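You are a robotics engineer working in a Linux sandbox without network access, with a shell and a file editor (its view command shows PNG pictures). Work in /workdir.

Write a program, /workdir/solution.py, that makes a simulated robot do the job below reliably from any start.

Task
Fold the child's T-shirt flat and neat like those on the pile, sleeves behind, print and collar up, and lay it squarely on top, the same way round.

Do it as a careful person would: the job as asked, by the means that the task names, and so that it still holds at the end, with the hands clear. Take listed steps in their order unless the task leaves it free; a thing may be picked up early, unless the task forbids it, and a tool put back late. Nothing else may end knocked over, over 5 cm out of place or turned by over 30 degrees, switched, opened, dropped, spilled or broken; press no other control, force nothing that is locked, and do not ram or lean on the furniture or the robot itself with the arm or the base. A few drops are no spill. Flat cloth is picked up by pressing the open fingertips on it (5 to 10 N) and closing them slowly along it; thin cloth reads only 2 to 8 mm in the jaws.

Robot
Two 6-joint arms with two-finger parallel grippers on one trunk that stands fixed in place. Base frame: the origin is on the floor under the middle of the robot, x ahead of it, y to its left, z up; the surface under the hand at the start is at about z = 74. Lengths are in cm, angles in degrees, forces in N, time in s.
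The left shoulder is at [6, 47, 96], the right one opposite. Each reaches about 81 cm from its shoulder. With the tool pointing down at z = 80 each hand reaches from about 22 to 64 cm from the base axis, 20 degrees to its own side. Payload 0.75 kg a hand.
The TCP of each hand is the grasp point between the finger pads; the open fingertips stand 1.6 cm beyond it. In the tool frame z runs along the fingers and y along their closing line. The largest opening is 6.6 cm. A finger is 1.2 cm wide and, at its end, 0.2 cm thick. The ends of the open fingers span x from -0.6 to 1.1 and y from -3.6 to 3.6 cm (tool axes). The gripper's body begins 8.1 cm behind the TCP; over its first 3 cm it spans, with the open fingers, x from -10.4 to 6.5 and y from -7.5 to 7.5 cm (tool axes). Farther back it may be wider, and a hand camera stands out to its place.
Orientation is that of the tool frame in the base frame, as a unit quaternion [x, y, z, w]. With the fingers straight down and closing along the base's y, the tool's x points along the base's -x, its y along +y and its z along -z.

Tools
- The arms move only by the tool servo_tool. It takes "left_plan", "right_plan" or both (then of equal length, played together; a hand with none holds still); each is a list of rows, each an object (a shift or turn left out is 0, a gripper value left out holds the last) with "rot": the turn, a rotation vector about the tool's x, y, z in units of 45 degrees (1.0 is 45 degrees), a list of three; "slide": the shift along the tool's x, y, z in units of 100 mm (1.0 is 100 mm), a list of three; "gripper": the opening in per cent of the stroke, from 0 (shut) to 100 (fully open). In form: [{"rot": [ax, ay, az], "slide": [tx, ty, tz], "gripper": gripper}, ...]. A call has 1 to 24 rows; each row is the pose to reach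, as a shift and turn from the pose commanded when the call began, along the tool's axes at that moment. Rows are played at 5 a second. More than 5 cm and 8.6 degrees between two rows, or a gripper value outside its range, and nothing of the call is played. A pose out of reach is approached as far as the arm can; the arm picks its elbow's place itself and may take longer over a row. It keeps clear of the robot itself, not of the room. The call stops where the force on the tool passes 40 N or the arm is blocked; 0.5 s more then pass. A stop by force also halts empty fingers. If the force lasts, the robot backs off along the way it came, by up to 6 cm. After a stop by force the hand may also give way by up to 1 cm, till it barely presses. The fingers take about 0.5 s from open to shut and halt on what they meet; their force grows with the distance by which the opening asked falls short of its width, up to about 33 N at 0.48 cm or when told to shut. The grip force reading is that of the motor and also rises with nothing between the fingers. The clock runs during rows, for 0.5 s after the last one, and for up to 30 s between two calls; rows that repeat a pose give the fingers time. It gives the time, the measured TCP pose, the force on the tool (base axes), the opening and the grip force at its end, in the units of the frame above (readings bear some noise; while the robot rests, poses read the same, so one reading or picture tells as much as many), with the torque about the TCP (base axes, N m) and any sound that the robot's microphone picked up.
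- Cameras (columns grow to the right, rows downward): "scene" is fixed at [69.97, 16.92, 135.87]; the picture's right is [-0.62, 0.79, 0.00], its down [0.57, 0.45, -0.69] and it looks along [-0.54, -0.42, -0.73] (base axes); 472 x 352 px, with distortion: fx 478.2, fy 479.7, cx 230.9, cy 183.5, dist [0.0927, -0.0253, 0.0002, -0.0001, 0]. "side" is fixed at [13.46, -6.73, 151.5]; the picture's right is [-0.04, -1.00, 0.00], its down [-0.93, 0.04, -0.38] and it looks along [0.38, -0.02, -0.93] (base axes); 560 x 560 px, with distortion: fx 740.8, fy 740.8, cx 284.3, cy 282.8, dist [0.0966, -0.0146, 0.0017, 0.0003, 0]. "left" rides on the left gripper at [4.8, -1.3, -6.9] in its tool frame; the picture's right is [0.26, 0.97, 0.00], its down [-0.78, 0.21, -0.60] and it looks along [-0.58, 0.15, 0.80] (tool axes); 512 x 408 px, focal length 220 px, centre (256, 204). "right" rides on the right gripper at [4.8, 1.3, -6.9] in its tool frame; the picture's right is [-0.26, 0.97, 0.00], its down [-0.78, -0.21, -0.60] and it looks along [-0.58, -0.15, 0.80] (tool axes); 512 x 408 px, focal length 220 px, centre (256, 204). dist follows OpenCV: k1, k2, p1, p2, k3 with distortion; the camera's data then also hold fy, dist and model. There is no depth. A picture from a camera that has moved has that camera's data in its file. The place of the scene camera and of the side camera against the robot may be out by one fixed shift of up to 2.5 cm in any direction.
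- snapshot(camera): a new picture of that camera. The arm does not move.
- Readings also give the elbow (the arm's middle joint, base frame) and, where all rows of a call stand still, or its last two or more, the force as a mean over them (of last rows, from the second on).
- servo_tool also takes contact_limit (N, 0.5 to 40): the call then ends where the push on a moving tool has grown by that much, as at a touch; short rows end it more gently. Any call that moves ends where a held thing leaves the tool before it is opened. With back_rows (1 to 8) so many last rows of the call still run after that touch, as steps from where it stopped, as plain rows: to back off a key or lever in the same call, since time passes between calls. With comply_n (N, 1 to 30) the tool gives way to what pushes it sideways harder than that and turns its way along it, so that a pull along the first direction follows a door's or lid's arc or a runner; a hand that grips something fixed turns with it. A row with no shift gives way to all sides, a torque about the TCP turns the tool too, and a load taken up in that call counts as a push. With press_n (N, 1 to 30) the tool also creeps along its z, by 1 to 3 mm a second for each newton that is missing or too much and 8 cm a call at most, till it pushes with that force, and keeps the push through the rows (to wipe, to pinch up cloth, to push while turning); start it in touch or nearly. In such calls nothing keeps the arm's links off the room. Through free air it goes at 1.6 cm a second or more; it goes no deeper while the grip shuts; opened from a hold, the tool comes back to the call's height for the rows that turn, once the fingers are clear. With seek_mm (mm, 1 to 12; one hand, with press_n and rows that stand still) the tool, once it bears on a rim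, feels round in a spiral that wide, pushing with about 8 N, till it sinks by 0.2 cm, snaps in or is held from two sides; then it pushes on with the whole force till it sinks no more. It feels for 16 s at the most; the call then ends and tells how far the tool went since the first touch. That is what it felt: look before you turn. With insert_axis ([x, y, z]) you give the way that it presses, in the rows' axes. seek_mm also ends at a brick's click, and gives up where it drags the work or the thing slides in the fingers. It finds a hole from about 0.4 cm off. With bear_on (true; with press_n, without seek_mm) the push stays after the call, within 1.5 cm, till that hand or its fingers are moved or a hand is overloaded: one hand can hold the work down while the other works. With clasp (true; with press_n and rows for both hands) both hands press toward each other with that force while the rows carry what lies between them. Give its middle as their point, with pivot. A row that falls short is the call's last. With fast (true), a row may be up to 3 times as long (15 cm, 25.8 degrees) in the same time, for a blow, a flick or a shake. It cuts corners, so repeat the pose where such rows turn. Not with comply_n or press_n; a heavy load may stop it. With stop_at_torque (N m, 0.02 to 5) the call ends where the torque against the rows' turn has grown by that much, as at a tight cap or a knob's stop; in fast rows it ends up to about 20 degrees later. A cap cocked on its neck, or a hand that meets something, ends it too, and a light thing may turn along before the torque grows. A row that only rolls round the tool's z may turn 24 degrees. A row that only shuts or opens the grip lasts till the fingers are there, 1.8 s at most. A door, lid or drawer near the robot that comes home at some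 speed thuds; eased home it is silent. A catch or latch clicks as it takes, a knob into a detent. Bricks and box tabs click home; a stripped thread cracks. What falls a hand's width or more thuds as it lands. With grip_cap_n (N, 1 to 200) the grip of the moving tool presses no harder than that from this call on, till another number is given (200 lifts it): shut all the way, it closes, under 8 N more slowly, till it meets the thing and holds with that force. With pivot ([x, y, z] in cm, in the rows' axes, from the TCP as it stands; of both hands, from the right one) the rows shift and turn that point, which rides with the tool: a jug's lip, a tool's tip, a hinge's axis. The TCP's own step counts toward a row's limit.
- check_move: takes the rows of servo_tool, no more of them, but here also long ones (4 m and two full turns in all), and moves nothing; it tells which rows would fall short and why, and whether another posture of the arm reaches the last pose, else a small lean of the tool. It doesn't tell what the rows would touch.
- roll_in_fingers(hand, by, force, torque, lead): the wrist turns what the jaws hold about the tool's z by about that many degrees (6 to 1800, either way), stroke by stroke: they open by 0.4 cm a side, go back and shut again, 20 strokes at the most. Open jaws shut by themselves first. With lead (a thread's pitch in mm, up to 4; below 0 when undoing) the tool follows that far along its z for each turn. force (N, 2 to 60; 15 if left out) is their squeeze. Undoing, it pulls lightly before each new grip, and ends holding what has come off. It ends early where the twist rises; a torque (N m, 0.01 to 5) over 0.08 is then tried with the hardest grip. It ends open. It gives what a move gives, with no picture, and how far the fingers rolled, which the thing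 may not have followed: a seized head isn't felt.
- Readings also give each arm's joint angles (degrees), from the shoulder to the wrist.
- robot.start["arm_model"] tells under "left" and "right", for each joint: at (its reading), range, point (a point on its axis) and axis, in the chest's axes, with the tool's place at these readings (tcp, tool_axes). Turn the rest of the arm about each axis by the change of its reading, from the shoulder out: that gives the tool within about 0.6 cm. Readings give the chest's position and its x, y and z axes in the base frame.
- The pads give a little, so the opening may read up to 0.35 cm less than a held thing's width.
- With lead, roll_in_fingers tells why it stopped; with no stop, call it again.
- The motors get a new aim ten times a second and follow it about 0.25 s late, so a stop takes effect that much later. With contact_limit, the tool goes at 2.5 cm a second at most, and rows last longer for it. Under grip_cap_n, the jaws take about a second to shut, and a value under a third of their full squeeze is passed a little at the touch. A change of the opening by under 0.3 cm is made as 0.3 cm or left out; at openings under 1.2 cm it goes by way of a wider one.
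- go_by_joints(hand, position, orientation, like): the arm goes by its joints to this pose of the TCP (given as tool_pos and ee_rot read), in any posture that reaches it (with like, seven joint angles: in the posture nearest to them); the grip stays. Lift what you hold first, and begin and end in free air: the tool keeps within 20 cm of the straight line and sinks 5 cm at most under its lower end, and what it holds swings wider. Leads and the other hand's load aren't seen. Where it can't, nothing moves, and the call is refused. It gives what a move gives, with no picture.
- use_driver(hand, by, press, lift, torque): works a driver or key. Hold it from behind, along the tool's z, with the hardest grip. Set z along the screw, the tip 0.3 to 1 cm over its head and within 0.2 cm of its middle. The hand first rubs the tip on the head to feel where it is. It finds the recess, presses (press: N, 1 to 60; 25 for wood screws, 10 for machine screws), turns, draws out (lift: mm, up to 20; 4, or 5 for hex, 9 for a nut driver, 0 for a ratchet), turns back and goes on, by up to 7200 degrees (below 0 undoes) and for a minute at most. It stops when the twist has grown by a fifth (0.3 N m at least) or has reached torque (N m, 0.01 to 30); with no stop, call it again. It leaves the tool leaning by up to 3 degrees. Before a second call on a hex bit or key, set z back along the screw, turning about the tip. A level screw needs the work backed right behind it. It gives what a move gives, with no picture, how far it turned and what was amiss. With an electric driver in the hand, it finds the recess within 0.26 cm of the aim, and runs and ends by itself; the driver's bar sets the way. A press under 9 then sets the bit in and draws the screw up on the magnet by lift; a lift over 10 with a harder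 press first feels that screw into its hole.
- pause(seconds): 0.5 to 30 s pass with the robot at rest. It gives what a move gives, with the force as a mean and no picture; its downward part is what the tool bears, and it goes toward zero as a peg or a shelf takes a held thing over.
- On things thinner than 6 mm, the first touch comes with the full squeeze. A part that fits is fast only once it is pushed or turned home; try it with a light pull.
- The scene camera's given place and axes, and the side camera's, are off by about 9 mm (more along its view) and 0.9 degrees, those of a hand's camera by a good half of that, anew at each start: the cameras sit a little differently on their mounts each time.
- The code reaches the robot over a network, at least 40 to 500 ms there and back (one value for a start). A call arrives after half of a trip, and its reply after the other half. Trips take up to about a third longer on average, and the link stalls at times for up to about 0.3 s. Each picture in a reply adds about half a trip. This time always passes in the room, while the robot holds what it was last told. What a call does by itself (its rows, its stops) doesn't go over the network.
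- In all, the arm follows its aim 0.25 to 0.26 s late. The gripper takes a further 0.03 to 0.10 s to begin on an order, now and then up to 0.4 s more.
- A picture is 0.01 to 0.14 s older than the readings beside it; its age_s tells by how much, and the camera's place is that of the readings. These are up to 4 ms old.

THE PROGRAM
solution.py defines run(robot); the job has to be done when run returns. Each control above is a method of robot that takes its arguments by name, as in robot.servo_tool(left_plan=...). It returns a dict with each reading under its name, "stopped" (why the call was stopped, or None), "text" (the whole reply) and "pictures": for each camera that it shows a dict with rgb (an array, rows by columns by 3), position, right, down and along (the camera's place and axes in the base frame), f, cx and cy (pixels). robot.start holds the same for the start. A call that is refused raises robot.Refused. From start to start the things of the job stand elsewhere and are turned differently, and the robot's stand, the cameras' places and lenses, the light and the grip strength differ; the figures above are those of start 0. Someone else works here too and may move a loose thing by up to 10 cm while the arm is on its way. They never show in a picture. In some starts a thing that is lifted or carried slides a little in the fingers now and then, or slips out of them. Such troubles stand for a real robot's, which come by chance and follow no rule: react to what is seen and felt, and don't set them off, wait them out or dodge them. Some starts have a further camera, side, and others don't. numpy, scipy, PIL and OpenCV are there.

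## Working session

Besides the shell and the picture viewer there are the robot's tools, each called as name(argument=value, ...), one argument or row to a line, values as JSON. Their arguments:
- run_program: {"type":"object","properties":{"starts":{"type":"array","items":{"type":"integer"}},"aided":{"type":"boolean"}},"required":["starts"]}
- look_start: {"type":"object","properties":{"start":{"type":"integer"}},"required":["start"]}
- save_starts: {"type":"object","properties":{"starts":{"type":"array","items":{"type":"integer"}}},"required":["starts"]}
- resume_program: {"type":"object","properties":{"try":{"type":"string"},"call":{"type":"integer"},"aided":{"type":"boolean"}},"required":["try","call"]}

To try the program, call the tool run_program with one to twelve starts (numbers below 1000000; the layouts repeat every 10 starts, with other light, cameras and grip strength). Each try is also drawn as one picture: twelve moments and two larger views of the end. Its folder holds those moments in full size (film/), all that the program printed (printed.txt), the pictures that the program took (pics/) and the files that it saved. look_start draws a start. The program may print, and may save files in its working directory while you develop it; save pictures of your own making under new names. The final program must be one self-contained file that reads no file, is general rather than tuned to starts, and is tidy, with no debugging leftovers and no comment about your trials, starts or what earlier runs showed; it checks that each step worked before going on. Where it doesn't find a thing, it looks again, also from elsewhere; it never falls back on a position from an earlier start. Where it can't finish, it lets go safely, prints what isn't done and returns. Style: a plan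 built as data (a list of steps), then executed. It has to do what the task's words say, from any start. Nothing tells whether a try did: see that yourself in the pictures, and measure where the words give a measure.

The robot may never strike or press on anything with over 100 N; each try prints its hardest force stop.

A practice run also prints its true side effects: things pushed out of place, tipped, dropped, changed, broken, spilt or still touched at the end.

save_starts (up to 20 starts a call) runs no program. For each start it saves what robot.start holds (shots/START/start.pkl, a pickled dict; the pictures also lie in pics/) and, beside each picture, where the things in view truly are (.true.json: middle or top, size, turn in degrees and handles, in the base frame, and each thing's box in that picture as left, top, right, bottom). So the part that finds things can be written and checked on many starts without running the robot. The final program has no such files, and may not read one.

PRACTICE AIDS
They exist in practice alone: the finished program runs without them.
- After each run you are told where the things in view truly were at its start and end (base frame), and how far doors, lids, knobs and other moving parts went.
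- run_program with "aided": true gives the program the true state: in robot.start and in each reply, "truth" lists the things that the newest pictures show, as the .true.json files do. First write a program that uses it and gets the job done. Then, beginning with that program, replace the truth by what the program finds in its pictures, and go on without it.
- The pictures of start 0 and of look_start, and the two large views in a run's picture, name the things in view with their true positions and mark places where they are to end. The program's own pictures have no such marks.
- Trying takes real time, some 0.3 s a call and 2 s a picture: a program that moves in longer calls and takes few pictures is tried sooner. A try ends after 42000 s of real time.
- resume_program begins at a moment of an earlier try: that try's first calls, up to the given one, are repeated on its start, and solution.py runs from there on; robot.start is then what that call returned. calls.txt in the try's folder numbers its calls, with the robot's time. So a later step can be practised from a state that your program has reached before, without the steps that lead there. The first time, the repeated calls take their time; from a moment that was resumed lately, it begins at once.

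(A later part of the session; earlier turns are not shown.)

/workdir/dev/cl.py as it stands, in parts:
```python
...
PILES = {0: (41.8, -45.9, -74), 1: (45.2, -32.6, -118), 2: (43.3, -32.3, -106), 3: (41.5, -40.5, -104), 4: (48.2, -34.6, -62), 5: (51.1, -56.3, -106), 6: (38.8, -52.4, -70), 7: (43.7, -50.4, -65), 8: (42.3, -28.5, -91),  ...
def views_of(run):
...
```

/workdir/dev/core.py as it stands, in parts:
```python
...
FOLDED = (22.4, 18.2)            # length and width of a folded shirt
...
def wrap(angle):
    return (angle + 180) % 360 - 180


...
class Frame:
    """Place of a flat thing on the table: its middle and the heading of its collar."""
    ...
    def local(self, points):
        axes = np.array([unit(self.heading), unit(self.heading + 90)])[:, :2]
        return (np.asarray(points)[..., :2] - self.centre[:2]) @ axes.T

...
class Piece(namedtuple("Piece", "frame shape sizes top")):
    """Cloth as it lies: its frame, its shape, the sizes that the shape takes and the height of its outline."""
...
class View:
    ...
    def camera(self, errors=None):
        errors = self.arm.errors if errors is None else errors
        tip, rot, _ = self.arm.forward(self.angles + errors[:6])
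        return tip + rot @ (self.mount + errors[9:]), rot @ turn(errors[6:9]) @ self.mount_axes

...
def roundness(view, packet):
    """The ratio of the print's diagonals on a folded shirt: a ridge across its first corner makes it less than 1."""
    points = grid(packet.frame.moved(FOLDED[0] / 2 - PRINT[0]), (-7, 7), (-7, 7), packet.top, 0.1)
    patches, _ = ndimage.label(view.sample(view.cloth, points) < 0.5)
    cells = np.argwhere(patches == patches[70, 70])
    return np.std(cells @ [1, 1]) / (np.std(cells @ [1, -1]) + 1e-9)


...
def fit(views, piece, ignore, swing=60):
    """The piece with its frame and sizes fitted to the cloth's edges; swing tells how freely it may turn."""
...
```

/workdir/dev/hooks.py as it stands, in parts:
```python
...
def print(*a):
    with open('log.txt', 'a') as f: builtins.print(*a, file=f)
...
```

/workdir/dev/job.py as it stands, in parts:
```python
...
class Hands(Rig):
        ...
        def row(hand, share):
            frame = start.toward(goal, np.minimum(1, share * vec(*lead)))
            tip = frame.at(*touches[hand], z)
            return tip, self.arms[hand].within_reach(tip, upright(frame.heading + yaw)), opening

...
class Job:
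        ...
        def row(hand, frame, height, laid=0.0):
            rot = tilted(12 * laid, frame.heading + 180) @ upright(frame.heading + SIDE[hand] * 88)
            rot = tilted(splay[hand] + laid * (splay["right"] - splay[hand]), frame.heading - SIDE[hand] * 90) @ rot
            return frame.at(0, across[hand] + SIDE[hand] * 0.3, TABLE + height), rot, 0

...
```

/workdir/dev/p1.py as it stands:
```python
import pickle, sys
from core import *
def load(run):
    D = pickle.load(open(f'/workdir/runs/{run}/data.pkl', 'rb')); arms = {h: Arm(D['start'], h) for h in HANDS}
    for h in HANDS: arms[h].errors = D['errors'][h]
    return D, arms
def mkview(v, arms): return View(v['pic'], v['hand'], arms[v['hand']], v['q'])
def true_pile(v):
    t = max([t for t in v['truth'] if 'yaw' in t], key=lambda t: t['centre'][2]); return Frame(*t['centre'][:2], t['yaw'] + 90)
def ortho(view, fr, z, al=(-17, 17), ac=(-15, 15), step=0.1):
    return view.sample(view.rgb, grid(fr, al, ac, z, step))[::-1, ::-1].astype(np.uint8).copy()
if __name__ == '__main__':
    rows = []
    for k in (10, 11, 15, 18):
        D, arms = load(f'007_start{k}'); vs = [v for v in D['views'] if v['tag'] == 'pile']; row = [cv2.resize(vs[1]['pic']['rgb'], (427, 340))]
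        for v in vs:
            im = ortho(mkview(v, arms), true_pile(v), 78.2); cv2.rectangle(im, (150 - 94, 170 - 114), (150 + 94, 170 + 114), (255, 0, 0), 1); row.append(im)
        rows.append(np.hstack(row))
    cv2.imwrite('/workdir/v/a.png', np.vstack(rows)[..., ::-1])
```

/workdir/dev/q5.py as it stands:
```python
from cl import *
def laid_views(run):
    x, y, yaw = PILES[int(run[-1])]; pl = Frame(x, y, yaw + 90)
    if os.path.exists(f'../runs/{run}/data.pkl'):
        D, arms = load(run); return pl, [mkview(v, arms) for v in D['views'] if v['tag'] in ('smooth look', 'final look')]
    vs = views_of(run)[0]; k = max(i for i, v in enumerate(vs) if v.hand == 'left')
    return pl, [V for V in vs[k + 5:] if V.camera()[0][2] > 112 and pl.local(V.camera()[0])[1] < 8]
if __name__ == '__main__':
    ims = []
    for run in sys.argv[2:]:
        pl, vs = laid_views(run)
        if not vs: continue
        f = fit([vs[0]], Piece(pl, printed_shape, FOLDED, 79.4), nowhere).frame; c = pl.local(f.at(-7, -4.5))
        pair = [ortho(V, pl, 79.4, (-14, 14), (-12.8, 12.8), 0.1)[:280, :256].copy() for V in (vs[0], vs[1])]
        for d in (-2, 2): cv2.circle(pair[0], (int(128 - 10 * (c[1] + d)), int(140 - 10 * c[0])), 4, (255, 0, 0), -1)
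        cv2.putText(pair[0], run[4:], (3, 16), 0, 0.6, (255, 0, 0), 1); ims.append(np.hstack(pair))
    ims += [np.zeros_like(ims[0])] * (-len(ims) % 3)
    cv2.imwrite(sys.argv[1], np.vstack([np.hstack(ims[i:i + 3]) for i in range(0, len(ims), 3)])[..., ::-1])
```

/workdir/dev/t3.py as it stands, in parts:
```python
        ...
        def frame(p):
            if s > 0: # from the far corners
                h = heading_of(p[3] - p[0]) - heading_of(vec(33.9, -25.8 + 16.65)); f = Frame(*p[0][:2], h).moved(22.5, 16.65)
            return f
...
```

run_program(
  starts=[400,401,402,403,404,405,406,407,408,409,418,419],
  aided=false,
)

```text
start 400: the program ran to its end; ended at 198 s after 125 calls; force stops 0; side effects: none; picture: runs/024_start400/film.png
truly, at the start (base frame, cm): teal class t-shirt middle [42.6, -0.9, 74.2], its own corners (two of the hem, then the upper outer ends) [[20.0, -18.2, 74.2], [19.0, 15.1, 74.2], [53.3, 24.7, 74.3], [54.8, -25.8, 74.3]], the middle of its top edge [62.9, -0.3, 74.2], 100% lying open; folded class t-shirt middle [41.8, -45.9, 77.1], turned -74.0 degrees; folded class t-shirt middle [42.8, -44.7, 75.0], turned -77.0 degrees
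truly, at the end (base frame, cm): teal class t-shirt middle [40.8, -46.2, 79.2], its own corners (two of the hem, then the upper outer ends) [[47.8, -38.9, 79.1], [49.7, -47.7, 79.1], [43.4, -42.0, 80.1], [46.3, -42.7, 78.7]], the middle of its top edge [52.0, -44.8, 78.3], 31% lying open; folded class t-shirt middle [41.8, -46.0, 77.1], turned -74.0 degrees; folded class t-shirt middle [42.8, -44.7, 75.0], turned -77.0 degrees
The shirt lies folded on the pile.

start 401: the program ran to its end; ended at 312 s after 167 calls; force stops 0; side effects: none; picture: runs/024_start401/film.png
truly, at the start (base frame, cm): teal class t-shirt middle [42.3, 14.7, 74.2], its own corners (two of the hem, then the upper outer ends) [[19.4, -2.3, 74.2], [18.9, 31.0, 74.2], [53.3, 40.1, 74.2], [54.2, -10.3, 74.3]], the middle of its top edge [62.6, 15.0, 74.2], 100% lying open; folded class t-shirt middle [45.2, -32.6, 77.1], turned -118.0 degrees; folded class t-shirt middle [46.1, -32.3, 75.0], turned -121.0 degrees
truly, at the end (base frame, cm): teal class t-shirt middle [44.8, -31.8, 79.4], its own corners (two of the hem, then the upper outer ends) [[54.6, -32.6, 79.2], [49.8, -39.2, 78.7], [48.8, -29.9, 79.5], [48.7, -35.7, 78.9]], the middle of its top edge [53.3, -38.5, 78.3], 29% lying open; folded class t-shirt middle [45.2, -32.7, 77.1], turned -119.0 degrees; folded class t-shirt middle [46.1, -32.3, 75.0], turned -121.0 degrees
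The shirt lies folded on the pile.

start 402: the program ran to its end; ended at 217 s after 133 calls; force stops 0; side effects: none; picture: runs/024_start402/film.png
truly, at the start (base frame, cm): teal class t-shirt middle [48.4, 10.5, 74.2], its own corners (two of the hem, then the upper outer ends) [[26.3, -7.4, 74.2], [24.3, 25.8, 74.2], [58.4, 36.4, 74.3], [61.3, -14.0, 74.3]], the middle of its top edge [68.7, 11.7, 74.2], 100% lying open; folded class t-shirt middle [43.3, -32.3, 77.1], turned -106.0 degrees; folded class t-shirt middle [44.3, -32.2, 75.0], turned -109.0 degrees
truly, at the end (base frame, cm): teal class t-shirt middle [42.9, -32.1, 79.3], its own corners (two of the hem, then the upper outer ends) [[52.9, -31.1, 79.3], [48.3, -39.9, 78.4], [46.8, -29.9, 79.5], [46.0, -35.8, 78.7]], the middle of its top edge [53.9, -34.3, 78.3], 30% lying open; folded class t-shirt middle [43.3, -32.3, 77.1], turned -107.0 degrees; folded class t-shirt middle [44.3, -32.2, 75.0], turned -109.0 degrees
The shirt lies folded on the pile.

start 403: the program ran to its end; ended at 208 s after 125 calls; force stops 0; side effects: none; picture: runs/024_start403/film.png
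truly, at the start (base frame, cm): teal class t-shirt middle [45.1, 9.2, 74.2], its own corners (two of the hem, then the upper outer ends) [[24.0, -10.0, 74.2], [20.2, 23.1, 74.2], [53.7, 35.5, 74.3], [59.3, -14.6, 74.3]], the middle of its top edge [65.3, 11.4, 74.2], 100% lying open; folded class t-shirt middle [41.5, -40.5, 77.1], turned -104.0 degrees; folded class t-shirt middle [42.5, -40.6, 75.0], turned -107.0 degrees
truly, at the end (base frame, cm): teal class t-shirt middle [39.6, -40.2, 79.3], its own corners (two of the hem, then the upper outer ends) [[49.7, -38.0, 79.2], [47.9, -47.0, 79.0], [42.9, -38.0, 79.4], [43.9, -42.6, 78.6]], the middle of its top edge [50.1, -43.4, 78.4], 30% lying open; folded class t-shirt middle [41.4, -40.9, 77.1], turned -104.0 degrees; folded class t-shirt middle [42.5, -40.6, 75.0], turned -107.0 degrees
The shirt lies folded on the pile.

start 404: the program ran to its end; ended at 214 s after 125 calls; force stops 0; side effects: none; picture: runs/024_start404/film.png
truly, at the start (base frame, cm): teal class t-shirt middle [47.2, 14.1, 74.2], its own corners (two of the hem, then the upper outer ends) [[27.6, -6.6, 74.2], [21.3, 26.1, 74.2], [53.7, 41.1, 74.3], [63.2, -8.5, 74.3]], the middle of its top edge [67.1, 18.0, 74.2], 100% lying open; folded class t-shirt middle [48.2, -34.6, 77.1], turned -62.0 degrees; folded class t-shirt middle [48.8, -34.2, 75.0], turned -65.0 degrees
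truly, at the end (base frame, cm): teal class t-shirt middle [46.9, -34.6, 79.3], its own corners (two of the hem, then the upper outer ends) [[53.5, -26.9, 79.2], [57.2, -34.3, 78.8], [47.4, -29.8, 79.5], [52.1, -34.7, 79.4]], the middle of its top edge [56.7, -30.5, 78.3], 28% lying open; folded class t-shirt middle [48.2, -34.7, 77.1], turned -62.0 degrees; folded class t-shirt middle [48.8, -34.2, 75.0], turned -65.0 degrees
The shirt lies folded on the pile.

start 405: the program ran to its end; ended at 228 s after 142 calls; force stops 0; side effects: none; picture: runs/024_start405/film.png
truly, at the start (base frame, cm): teal class t-shirt middle [43.8, -12.1, 74.2], its own corners (two of the hem, then the upper outer ends) [[22.1, -30.6, 74.2], [19.4, 2.6, 74.2], [53.2, 14.0, 74.3], [57.3, -36.3, 74.3]], the middle of its top edge [64.0, -10.5, 74.2], 100% lying open
truly, at the end (base frame, cm): teal class t-shirt middle [50.2, -55.6, 79.4], its own corners (two of the hem, then the upper outer ends) [[59.8, -54.8, 79.8], [58.1, -61.0, 78.8], [54.4, -53.3, 79.6], [52.6, -59.9, 79.8]], the middle of its top edge [59.9, -59.8, 78.3], 29% lying open; folded class t-shirt middle [51.1, -56.4, 77.1], turned -106.0 degrees; folded class t-shirt middle [52.1, -56.2, 75.0], turned -108.0 degrees
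The shirt lies folded on the pile.

start 406: the program ran to its end; ended at 273 s after 151 calls; force stops 0; side effects: none; picture: runs/024_start406/film.png
truly, at the start (base frame, cm): teal class t-shirt middle [46.0, -8.2, 74.2], its own corners (two of the hem, then the upper outer ends) [[23.5, -25.7, 74.2], [22.3, 7.6, 74.2], [56.6, 17.5, 74.3], [58.4, -33.0, 74.3]], the middle of its top edge [66.3, -7.4, 74.2], 100% lying open; folded class t-shirt middle [38.8, -52.4, 77.1], turned -70.0 degrees; folded class t-shirt middle [39.6, -51.4, 75.0], turned -73.0 degrees
truly, at the end (base frame, cm): teal class t-shirt middle [37.8, -53.5, 79.3], its own corners (two of the hem, then the upper outer ends) [[44.4, -45.1, 79.1], [47.6, -54.5, 79.2], [39.9, -49.4, 79.3], [41.1, -55.1, 78.8]], the middle of its top edge [48.8, -50.5, 78.3], 31% lying open; folded class t-shirt middle [38.8, -52.6, 77.1], turned -71.0 degrees; folded class t-shirt middle [39.6, -51.4, 75.0], turned -73.0 degrees
Giving up: a ridge is left in the shirt.
Not done: square it up.

start 407: the program ran to its end; ended at 239 s after 137 calls; force stops 0; side effects: none; picture: runs/024_start407/film.png
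truly, at the start (base frame, cm): teal class t-shirt middle [42.8, -4.3, 74.2], its own corners (two of the hem, then the upper outer ends) [[20.8, -22.5, 74.2], [18.6, 10.7, 74.2], [52.6, 21.6, 74.3], [56.0, -28.8, 74.3]], the middle of its top edge [63.0, -3.0, 74.2], 100% lying open; folded class t-shirt middle [43.7, -50.3, 77.1], turned -65.0 degrees; folded class t-shirt middle [44.4, -49.7, 75.0], turned -68.0 degrees
truly, at the end (base frame, cm): teal class t-shirt middle [42.1, -50.9, 79.3], its own corners (two of the hem, then the upper outer ends) [[49.3, -43.5, 79.2], [52.1, -50.7, 78.9], [42.9, -46.0, 79.5], [47.0, -50.6, 78.7]], the middle of its top edge [52.0, -46.3, 78.4], 28% lying open; folded class t-shirt middle [43.6, -50.4, 77.1], turned -65.0 degrees; folded class t-shirt middle [44.4, -49.7, 75.0], turned -68.0 degrees
The shirt lies folded on the pile.

start 408: the program ran to its end; ended at 218 s after 133 calls; force stops 0; side effects: none; picture: runs/024_start408/film.png
truly, at the start (base frame, cm): teal class t-shirt middle [48.7, 9.4, 74.2], its own corners (two of the hem, then the upper outer ends) [[22.2, -1.1, 74.2], [30.2, 31.2, 74.2], [65.9, 31.2, 74.3], [53.8, -17.8, 74.3]], the middle of its top edge [68.4, 4.6, 74.2], 100% lying open; folded class t-shirt middle [42.3, -28.5, 77.1], turned -91.0 degrees; folded class t-shirt middle [43.3, -28.3, 75.0], turned -94.0 degrees
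truly, at the end (base frame, cm): teal class t-shirt middle [41.5, -28.8, 79.4], its own corners (two of the hem, then the upper outer ends) [[50.4, -25.4, 79.1], [50.0, -34.0, 78.7], [45.0, -24.8, 79.7], [42.6, -31.9, 79.5]], the middle of its top edge [52.5, -28.8, 78.3], 27% lying open; folded class t-shirt middle [42.3, -28.5, 77.1], turned -91.0 degrees; folded class t-shirt middle [43.3, -28.3, 75.0], turned -94.0 degrees
The shirt lies folded on the pile.

start 409: the program ran to its end; ended at 307 s after 150 calls; force stops 0; side effects: none; picture: runs/024_start409/film.png
truly, at the start (base frame, cm): teal class t-shirt middle [43.3, 3.6, 74.2], its own corners (two of the hem, then the upper outer ends) [[20.5, -13.4, 74.2], [19.9, 19.9, 74.2], [54.4, 29.0, 74.3], [55.2, -21.4, 74.3]], the middle of its top edge [63.6, 4.0, 74.2], 100% lying open; folded class t-shirt middle [39.6, -35.3, 77.1], turned -72.0 degrees; folded class t-shirt middle [40.5, -34.2, 75.0], turned -75.0 degrees
truly, at the end (base frame, cm): teal class t-shirt middle [38.3, -35.8, 79.2], its own corners (two of the hem, then the upper outer ends) [[46.1, -29.3, 79.2], [48.0, -36.0, 79.1], [39.4, -31.2, 79.6], [43.9, -38.8, 79.1]], the middle of its top edge [49.0, -33.6, 78.4], 29% lying open; folded class t-shirt middle [39.6, -35.4, 77.1], turned -72.0 degrees; folded class t-shirt middle [40.5, -34.2, 75.0], turned -75.0 degrees
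The shirt lies folded on the pile.

start 418: the program ran to its end; ended at 221 s after 117 calls; force stops 0; side effects: none; picture: runs/024_start418/film.png
truly, at the start (base frame, cm): teal class t-shirt middle [48.7, 9.4, 74.2], its own corners (two of the hem, then the upper outer ends) [[22.2, -1.1, 74.2], [30.2, 31.2, 74.2], [65.9, 31.2, 74.3], [53.8, -17.8, 74.3]], the middle of its top edge [68.4, 4.6, 74.2], 100% lying open; folded class t-shirt middle [42.3, -28.5, 77.1], turned -91.0 degrees; folded class t-shirt middle [43.3, -28.3, 75.0], turned -94.0 degrees
truly, at the end (base frame, cm): teal class t-shirt middle [40.5, -28.3, 79.4], its own corners (two of the hem, then the upper outer ends) [[49.9, -23.8, 79.1], [49.6, -33.4, 79.1], [43.3, -24.7, 80.4], [42.2, -32.1, 78.8]], the middle of its top edge [51.6, -29.0, 78.3], 29% lying open; folded class t-shirt middle [42.3, -28.6, 77.1], turned -91.0 degrees; folded class t-shirt middle [43.3, -28.3, 75.0], turned -94.0 degrees
The shirt lies folded on the pile.

start 419: the program ran to its end; ended at 227 s after 142 calls; force stops 0; side effects: none; picture: runs/024_start419/film.png
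truly, at the start (base frame, cm): teal class t-shirt middle [43.3, 3.6, 74.2], its own corners (two of the hem, then the upper outer ends) [[20.5, -13.4, 74.2], [19.9, 19.9, 74.2], [54.3, 29.1, 74.3], [55.2, -21.4, 74.3]], the middle of its top edge [63.6, 4.0, 74.2], 100% lying open; folded class t-shirt middle [39.6, -35.3, 77.1], turned -72.0 degrees; folded class t-shirt middle [40.6, -34.2, 75.0], turned -75.0 degrees
truly, at the end (base frame, cm): teal class t-shirt middle [38.9, -36.2, 79.2], its own corners (two of the hem, then the upper outer ends) [[45.8, -29.0, 79.2], [49.0, -35.6, 79.2], [40.7, -31.1, 79.5], [44.3, -34.7, 78.6]], the middle of its top edge [49.8, -34.1, 78.6], 30% lying open; folded class t-shirt middle [39.6, -35.4, 77.1], turned -72.0 degrees; folded class t-shirt middle [40.5, -34.2, 75.0], turned -75.0 degrees
Giving up: a ridge is left in the shirt.
Not done: square it up.
```

save_starts(
  starts=[400,401,402,403,404,405,406,407,408,409,418,419],
)

```text
shots/400: start.pkl, pics/000_scene.true.json, pics/000_right.true.json, pics/000_left.true.json, pics/000_side.true.json
shots/401: start.pkl, pics/000_scene.true.json, pics/000_right.true.json, pics/000_left.true.json, pics/000_side.true.json
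shots/402: start.pkl, pics/000_scene.true.json, pics/000_right.true.json, pics/000_left.true.json, pics/000_side.true.json
shots/403: start.pkl, pics/000_scene.true.json, pics/000_right.true.json, pics/000_left.true.json, pics/000_side.true.json
shots/404: start.pkl, pics/000_scene.true.json, pics/000_right.true.json, pics/000_left.true.json, pics/000_side.true.json
shots/405: start.pkl, pics/000_scene.true.json, pics/000_right.true.json, pics/000_left.true.json, pics/000_side.true.json
shots/406: start.pkl, pics/000_scene.true.json, pics/000_right.true.json, pics/000_left.true.json, pics/000_side.true.json
shots/407: start.pkl, pics/000_scene.true.json, pics/000_right.true.json, pics/000_left.true.json, pics/000_side.true.json
shots/408: start.pkl, pics/000_scene.true.json, pics/000_right.true.json, pics/000_left.true.json, pics/000_side.true.json
shots/409: start.pkl, pics/000_scene.true.json, pics/000_right.true.json, pics/000_left.true.json, pics/000_side.true.json
shots/418: start.pkl, pics/000_scene.true.json, pics/000_right.true.json, pics/000_left.true.json, pics/000_side.true.json
shots/419: start.pkl, pics/000_scene.true.json, pics/000_right.true.json, pics/000_left.true.json, pics/000_side.true.json
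```

```bash
cd /workdir/dev && python3 cl.py /tmp/a.png $(ls ../runs | grep ^024_) && cat > q8.py <<'E'
"""every look at the laid shirt, in order"""
from q5 import *
np.set_printoptions(precision=1, suppress=True, linewidth=220, sign=' ', floatmode='fixed')
rows = []; N = 7
for run in sys.argv[2:]:
    x, y, yaw = PILES[int(run[-1])]; pl = Frame(x, y, yaw + 90); vs = views_of(run)[0]; k = max(i for i, v in enumerate(vs) if v.hand == 'left')
    vs = [V for V in vs[k + 5:] if V.camera()[0][2] > 112.5 and pl.local(V.camera()[0])[1] < 8]; row = []; last = None; print(run)
    for V in vs:
        if last is not None and np.abs(V.rgb.astype(float) - last.rgb).mean() < 4 and np.linalg.norm(V.camera()[0] - last.camera()[0]) < 0.1: continue
        last = V; f = fit([V], Piece(pl, printed_shape, FOLDED, 79.4), nowhere); r = roundness(V, f)
        im = ortho(V, pl, 79.4, (-14, 14), (-12.8, 12.8), 0.117)[:239, :219].copy(); cv2.putText(im, f'{run[9:]} {r:.2f}', (3, 14), 0, 0.5, (255, 0, 0), 1); row.append(im)
        print('  ', round(r, 2), pl.local(f.frame.centre), round(wrap(f.frame.heading - pl.heading), 1), np.array(f.sizes))
    rows.append(np.hstack((row + [np.zeros_like(row[0])] * N)[:N]))
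cv2.imwrite(sys.argv[1], np.vstack(rows)[..., ::-1])
E
python3 q8.py /tmp/b.png 024_start406 024_start419 024_start401 024_start409 024_start405
```

```text
start400 cal 0.94 middle [ 0.6 -0.3] turn -1.3 size [ 22.7  19.6] outline along [-10.9  11.2] across [-10.5  10.1]
start401 cal 0.99 middle [ 0.3  0.3] turn -1.5 size [ 22.4  19.3] outline along [-11.1  10.8] across [-9.6 10.7]
start402 cal 0.95 middle [ 0.4 -0.2] turn 0.4 size [ 22.7  19.6] outline along [-11.1  11.3] across [-10.4   9.9]
start403 cal 1.0 middle [-0.6 -0.5] turn -0.4 size [ 22.4  20.0] outline along [-12.0  10.0] across [-10.7  10.0]
start404 cal 0.98 middle [ 0.0  0.4] turn -0.3 size [ 22.4  18.7] outline along [-11.4  10.5] across [-9.2 10.2]
start405 cal 0.96 middle [-0.3  0.5] turn -1.8 size [ 22.2  20.0] outline along [-11.6  10.0] across [-10.0  11.0]
start406 cal 0.95 middle [ 0.1 -0.7] turn -0.3 size [ 22.3  20.5] outline along [-11.2  10.9] across [-11.2  10.0]
start407 cal 0.95 middle [-0.1  0.6] turn 0.7 size [ 22.3  18.6] outline along [-11.6  10.7] across [-9.0 10.4]
start408 cal 0.96 middle [ 0.1 -0.3] turn -0.3 size [ 22.7  18.8] outline along [-11.5  10.9] across [-10.0   9.7]
start409 cal 0.98 middle [-0.6 -0.3] turn -1.3 size [ 22.1  19.3] outline along [-11.9   9.8] across [-10.3   9.9]
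start418 cal 0.95 middle [-0.6  0.2] turn 0.5 size [ 22.4  19.0] outline along [-12.1   9.9] across [-9.4 10.3]
start419 cal 0.92 middle [-0.1 -0.9] turn -0.5 size [ 22.3  19.5] outline along [-11.4  10.5] across [-10.9  10.3]
024_start406
   0.81 [ 0.5  0.4] -0.2 [ 22.0  19.5]
   0.87 [ 0.2  0.3] -0.4 [ 22.3  19.5]
   0.87 [ 0.2  0.3] -0.5 [ 22.2  19.5]
   0.94 [-0.4 -0.0] -2.5 [ 22.2  19.7]
   0.94 [-0.4 -0.0] -2.5 [ 22.2  19.7]
   0.99 [-0.9 -0.4] -4.5 [ 22.4  19.9]
   0.8 [ 0.1 -0.7] -0.2 [ 22.3  20.5]
024_start419
   0.79 [ 0.1  0.3] 1.2 [ 21.7  18.8]
   0.93 [-0.3  0.1] -0.7 [ 22.2  18.7]
   0.98 [-1.2 -0.6] -2.9 [ 22.3  18.9]
   0.98 [-1.2 -0.6] -2.9 [ 22.3  18.9]
   0.87 [-0.0 -0.9] -0.3 [ 22.3  19.5]
024_start401
   0.75 [-0.1 -0.1] 4.1 [ 21.4  19.8]
   0.74 [-0.1 -0.1] 4.0 [ 21.4  19.8]
   0.89 [-0.5 -0.1] 3.3 [ 22.1  19.6]
   0.89 [-0.5 -0.1] 3.2 [ 22.1  19.6]
   1.03 [-1.1 -0.4] 3.2 [ 22.1  20.1]
   1.03 [-1.1 -0.4] 3.4 [ 22.0  20.1]
   1.03 [-1.1 -0.4] 3.7 [ 22.0  20.2]
   1.03 [-1.1 -0.4] 2.8 [ 22.1  20.1]
   1.03 [ 0.3  0.3] -1.7 [ 22.5  19.3]
024_start409
   0.83 [ 0.0  0.4] -1.7 [ 21.5  18.7]
   0.93 [-0.4  0.1] -1.4 [ 22.1  18.7]
   0.93 [-0.5  0.1] -1.6 [ 22.1  18.7]
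   1.0 [-1.3 -0.7] -2.2 [ 22.2  18.9]
   1.0 [-1.3 -0.7] -2.2 [ 22.3  18.9]
   0.88 [-0.4 -1.1] -0.1 [ 22.0  19.4]
   0.92 [-0.6 -0.3] -1.1 [ 22.1  19.3]
   0.92 [-0.6 -0.3] -1.3 [ 22.1  19.3]
024_start405
   0.83 [-0.0 -0.3] -2.1 [ 21.7  19.9]
   0.93 [-0.5 -0.3] -3.4 [ 22.3  19.8]
   0.93 [-0.5 -0.3] -3.4 [ 22.3  19.8]
   0.99 [-0.9 -0.5] -3.3 [ 22.4  19.8]
   0.99 [-0.8 -0.5] -3.1 [ 22.4  19.8]
   0.99 [-0.9 -0.5] -3.6 [ 22.4  19.8]
   1.01 [-0.3  0.5] -1.8 [ 22.2  20.0]
```

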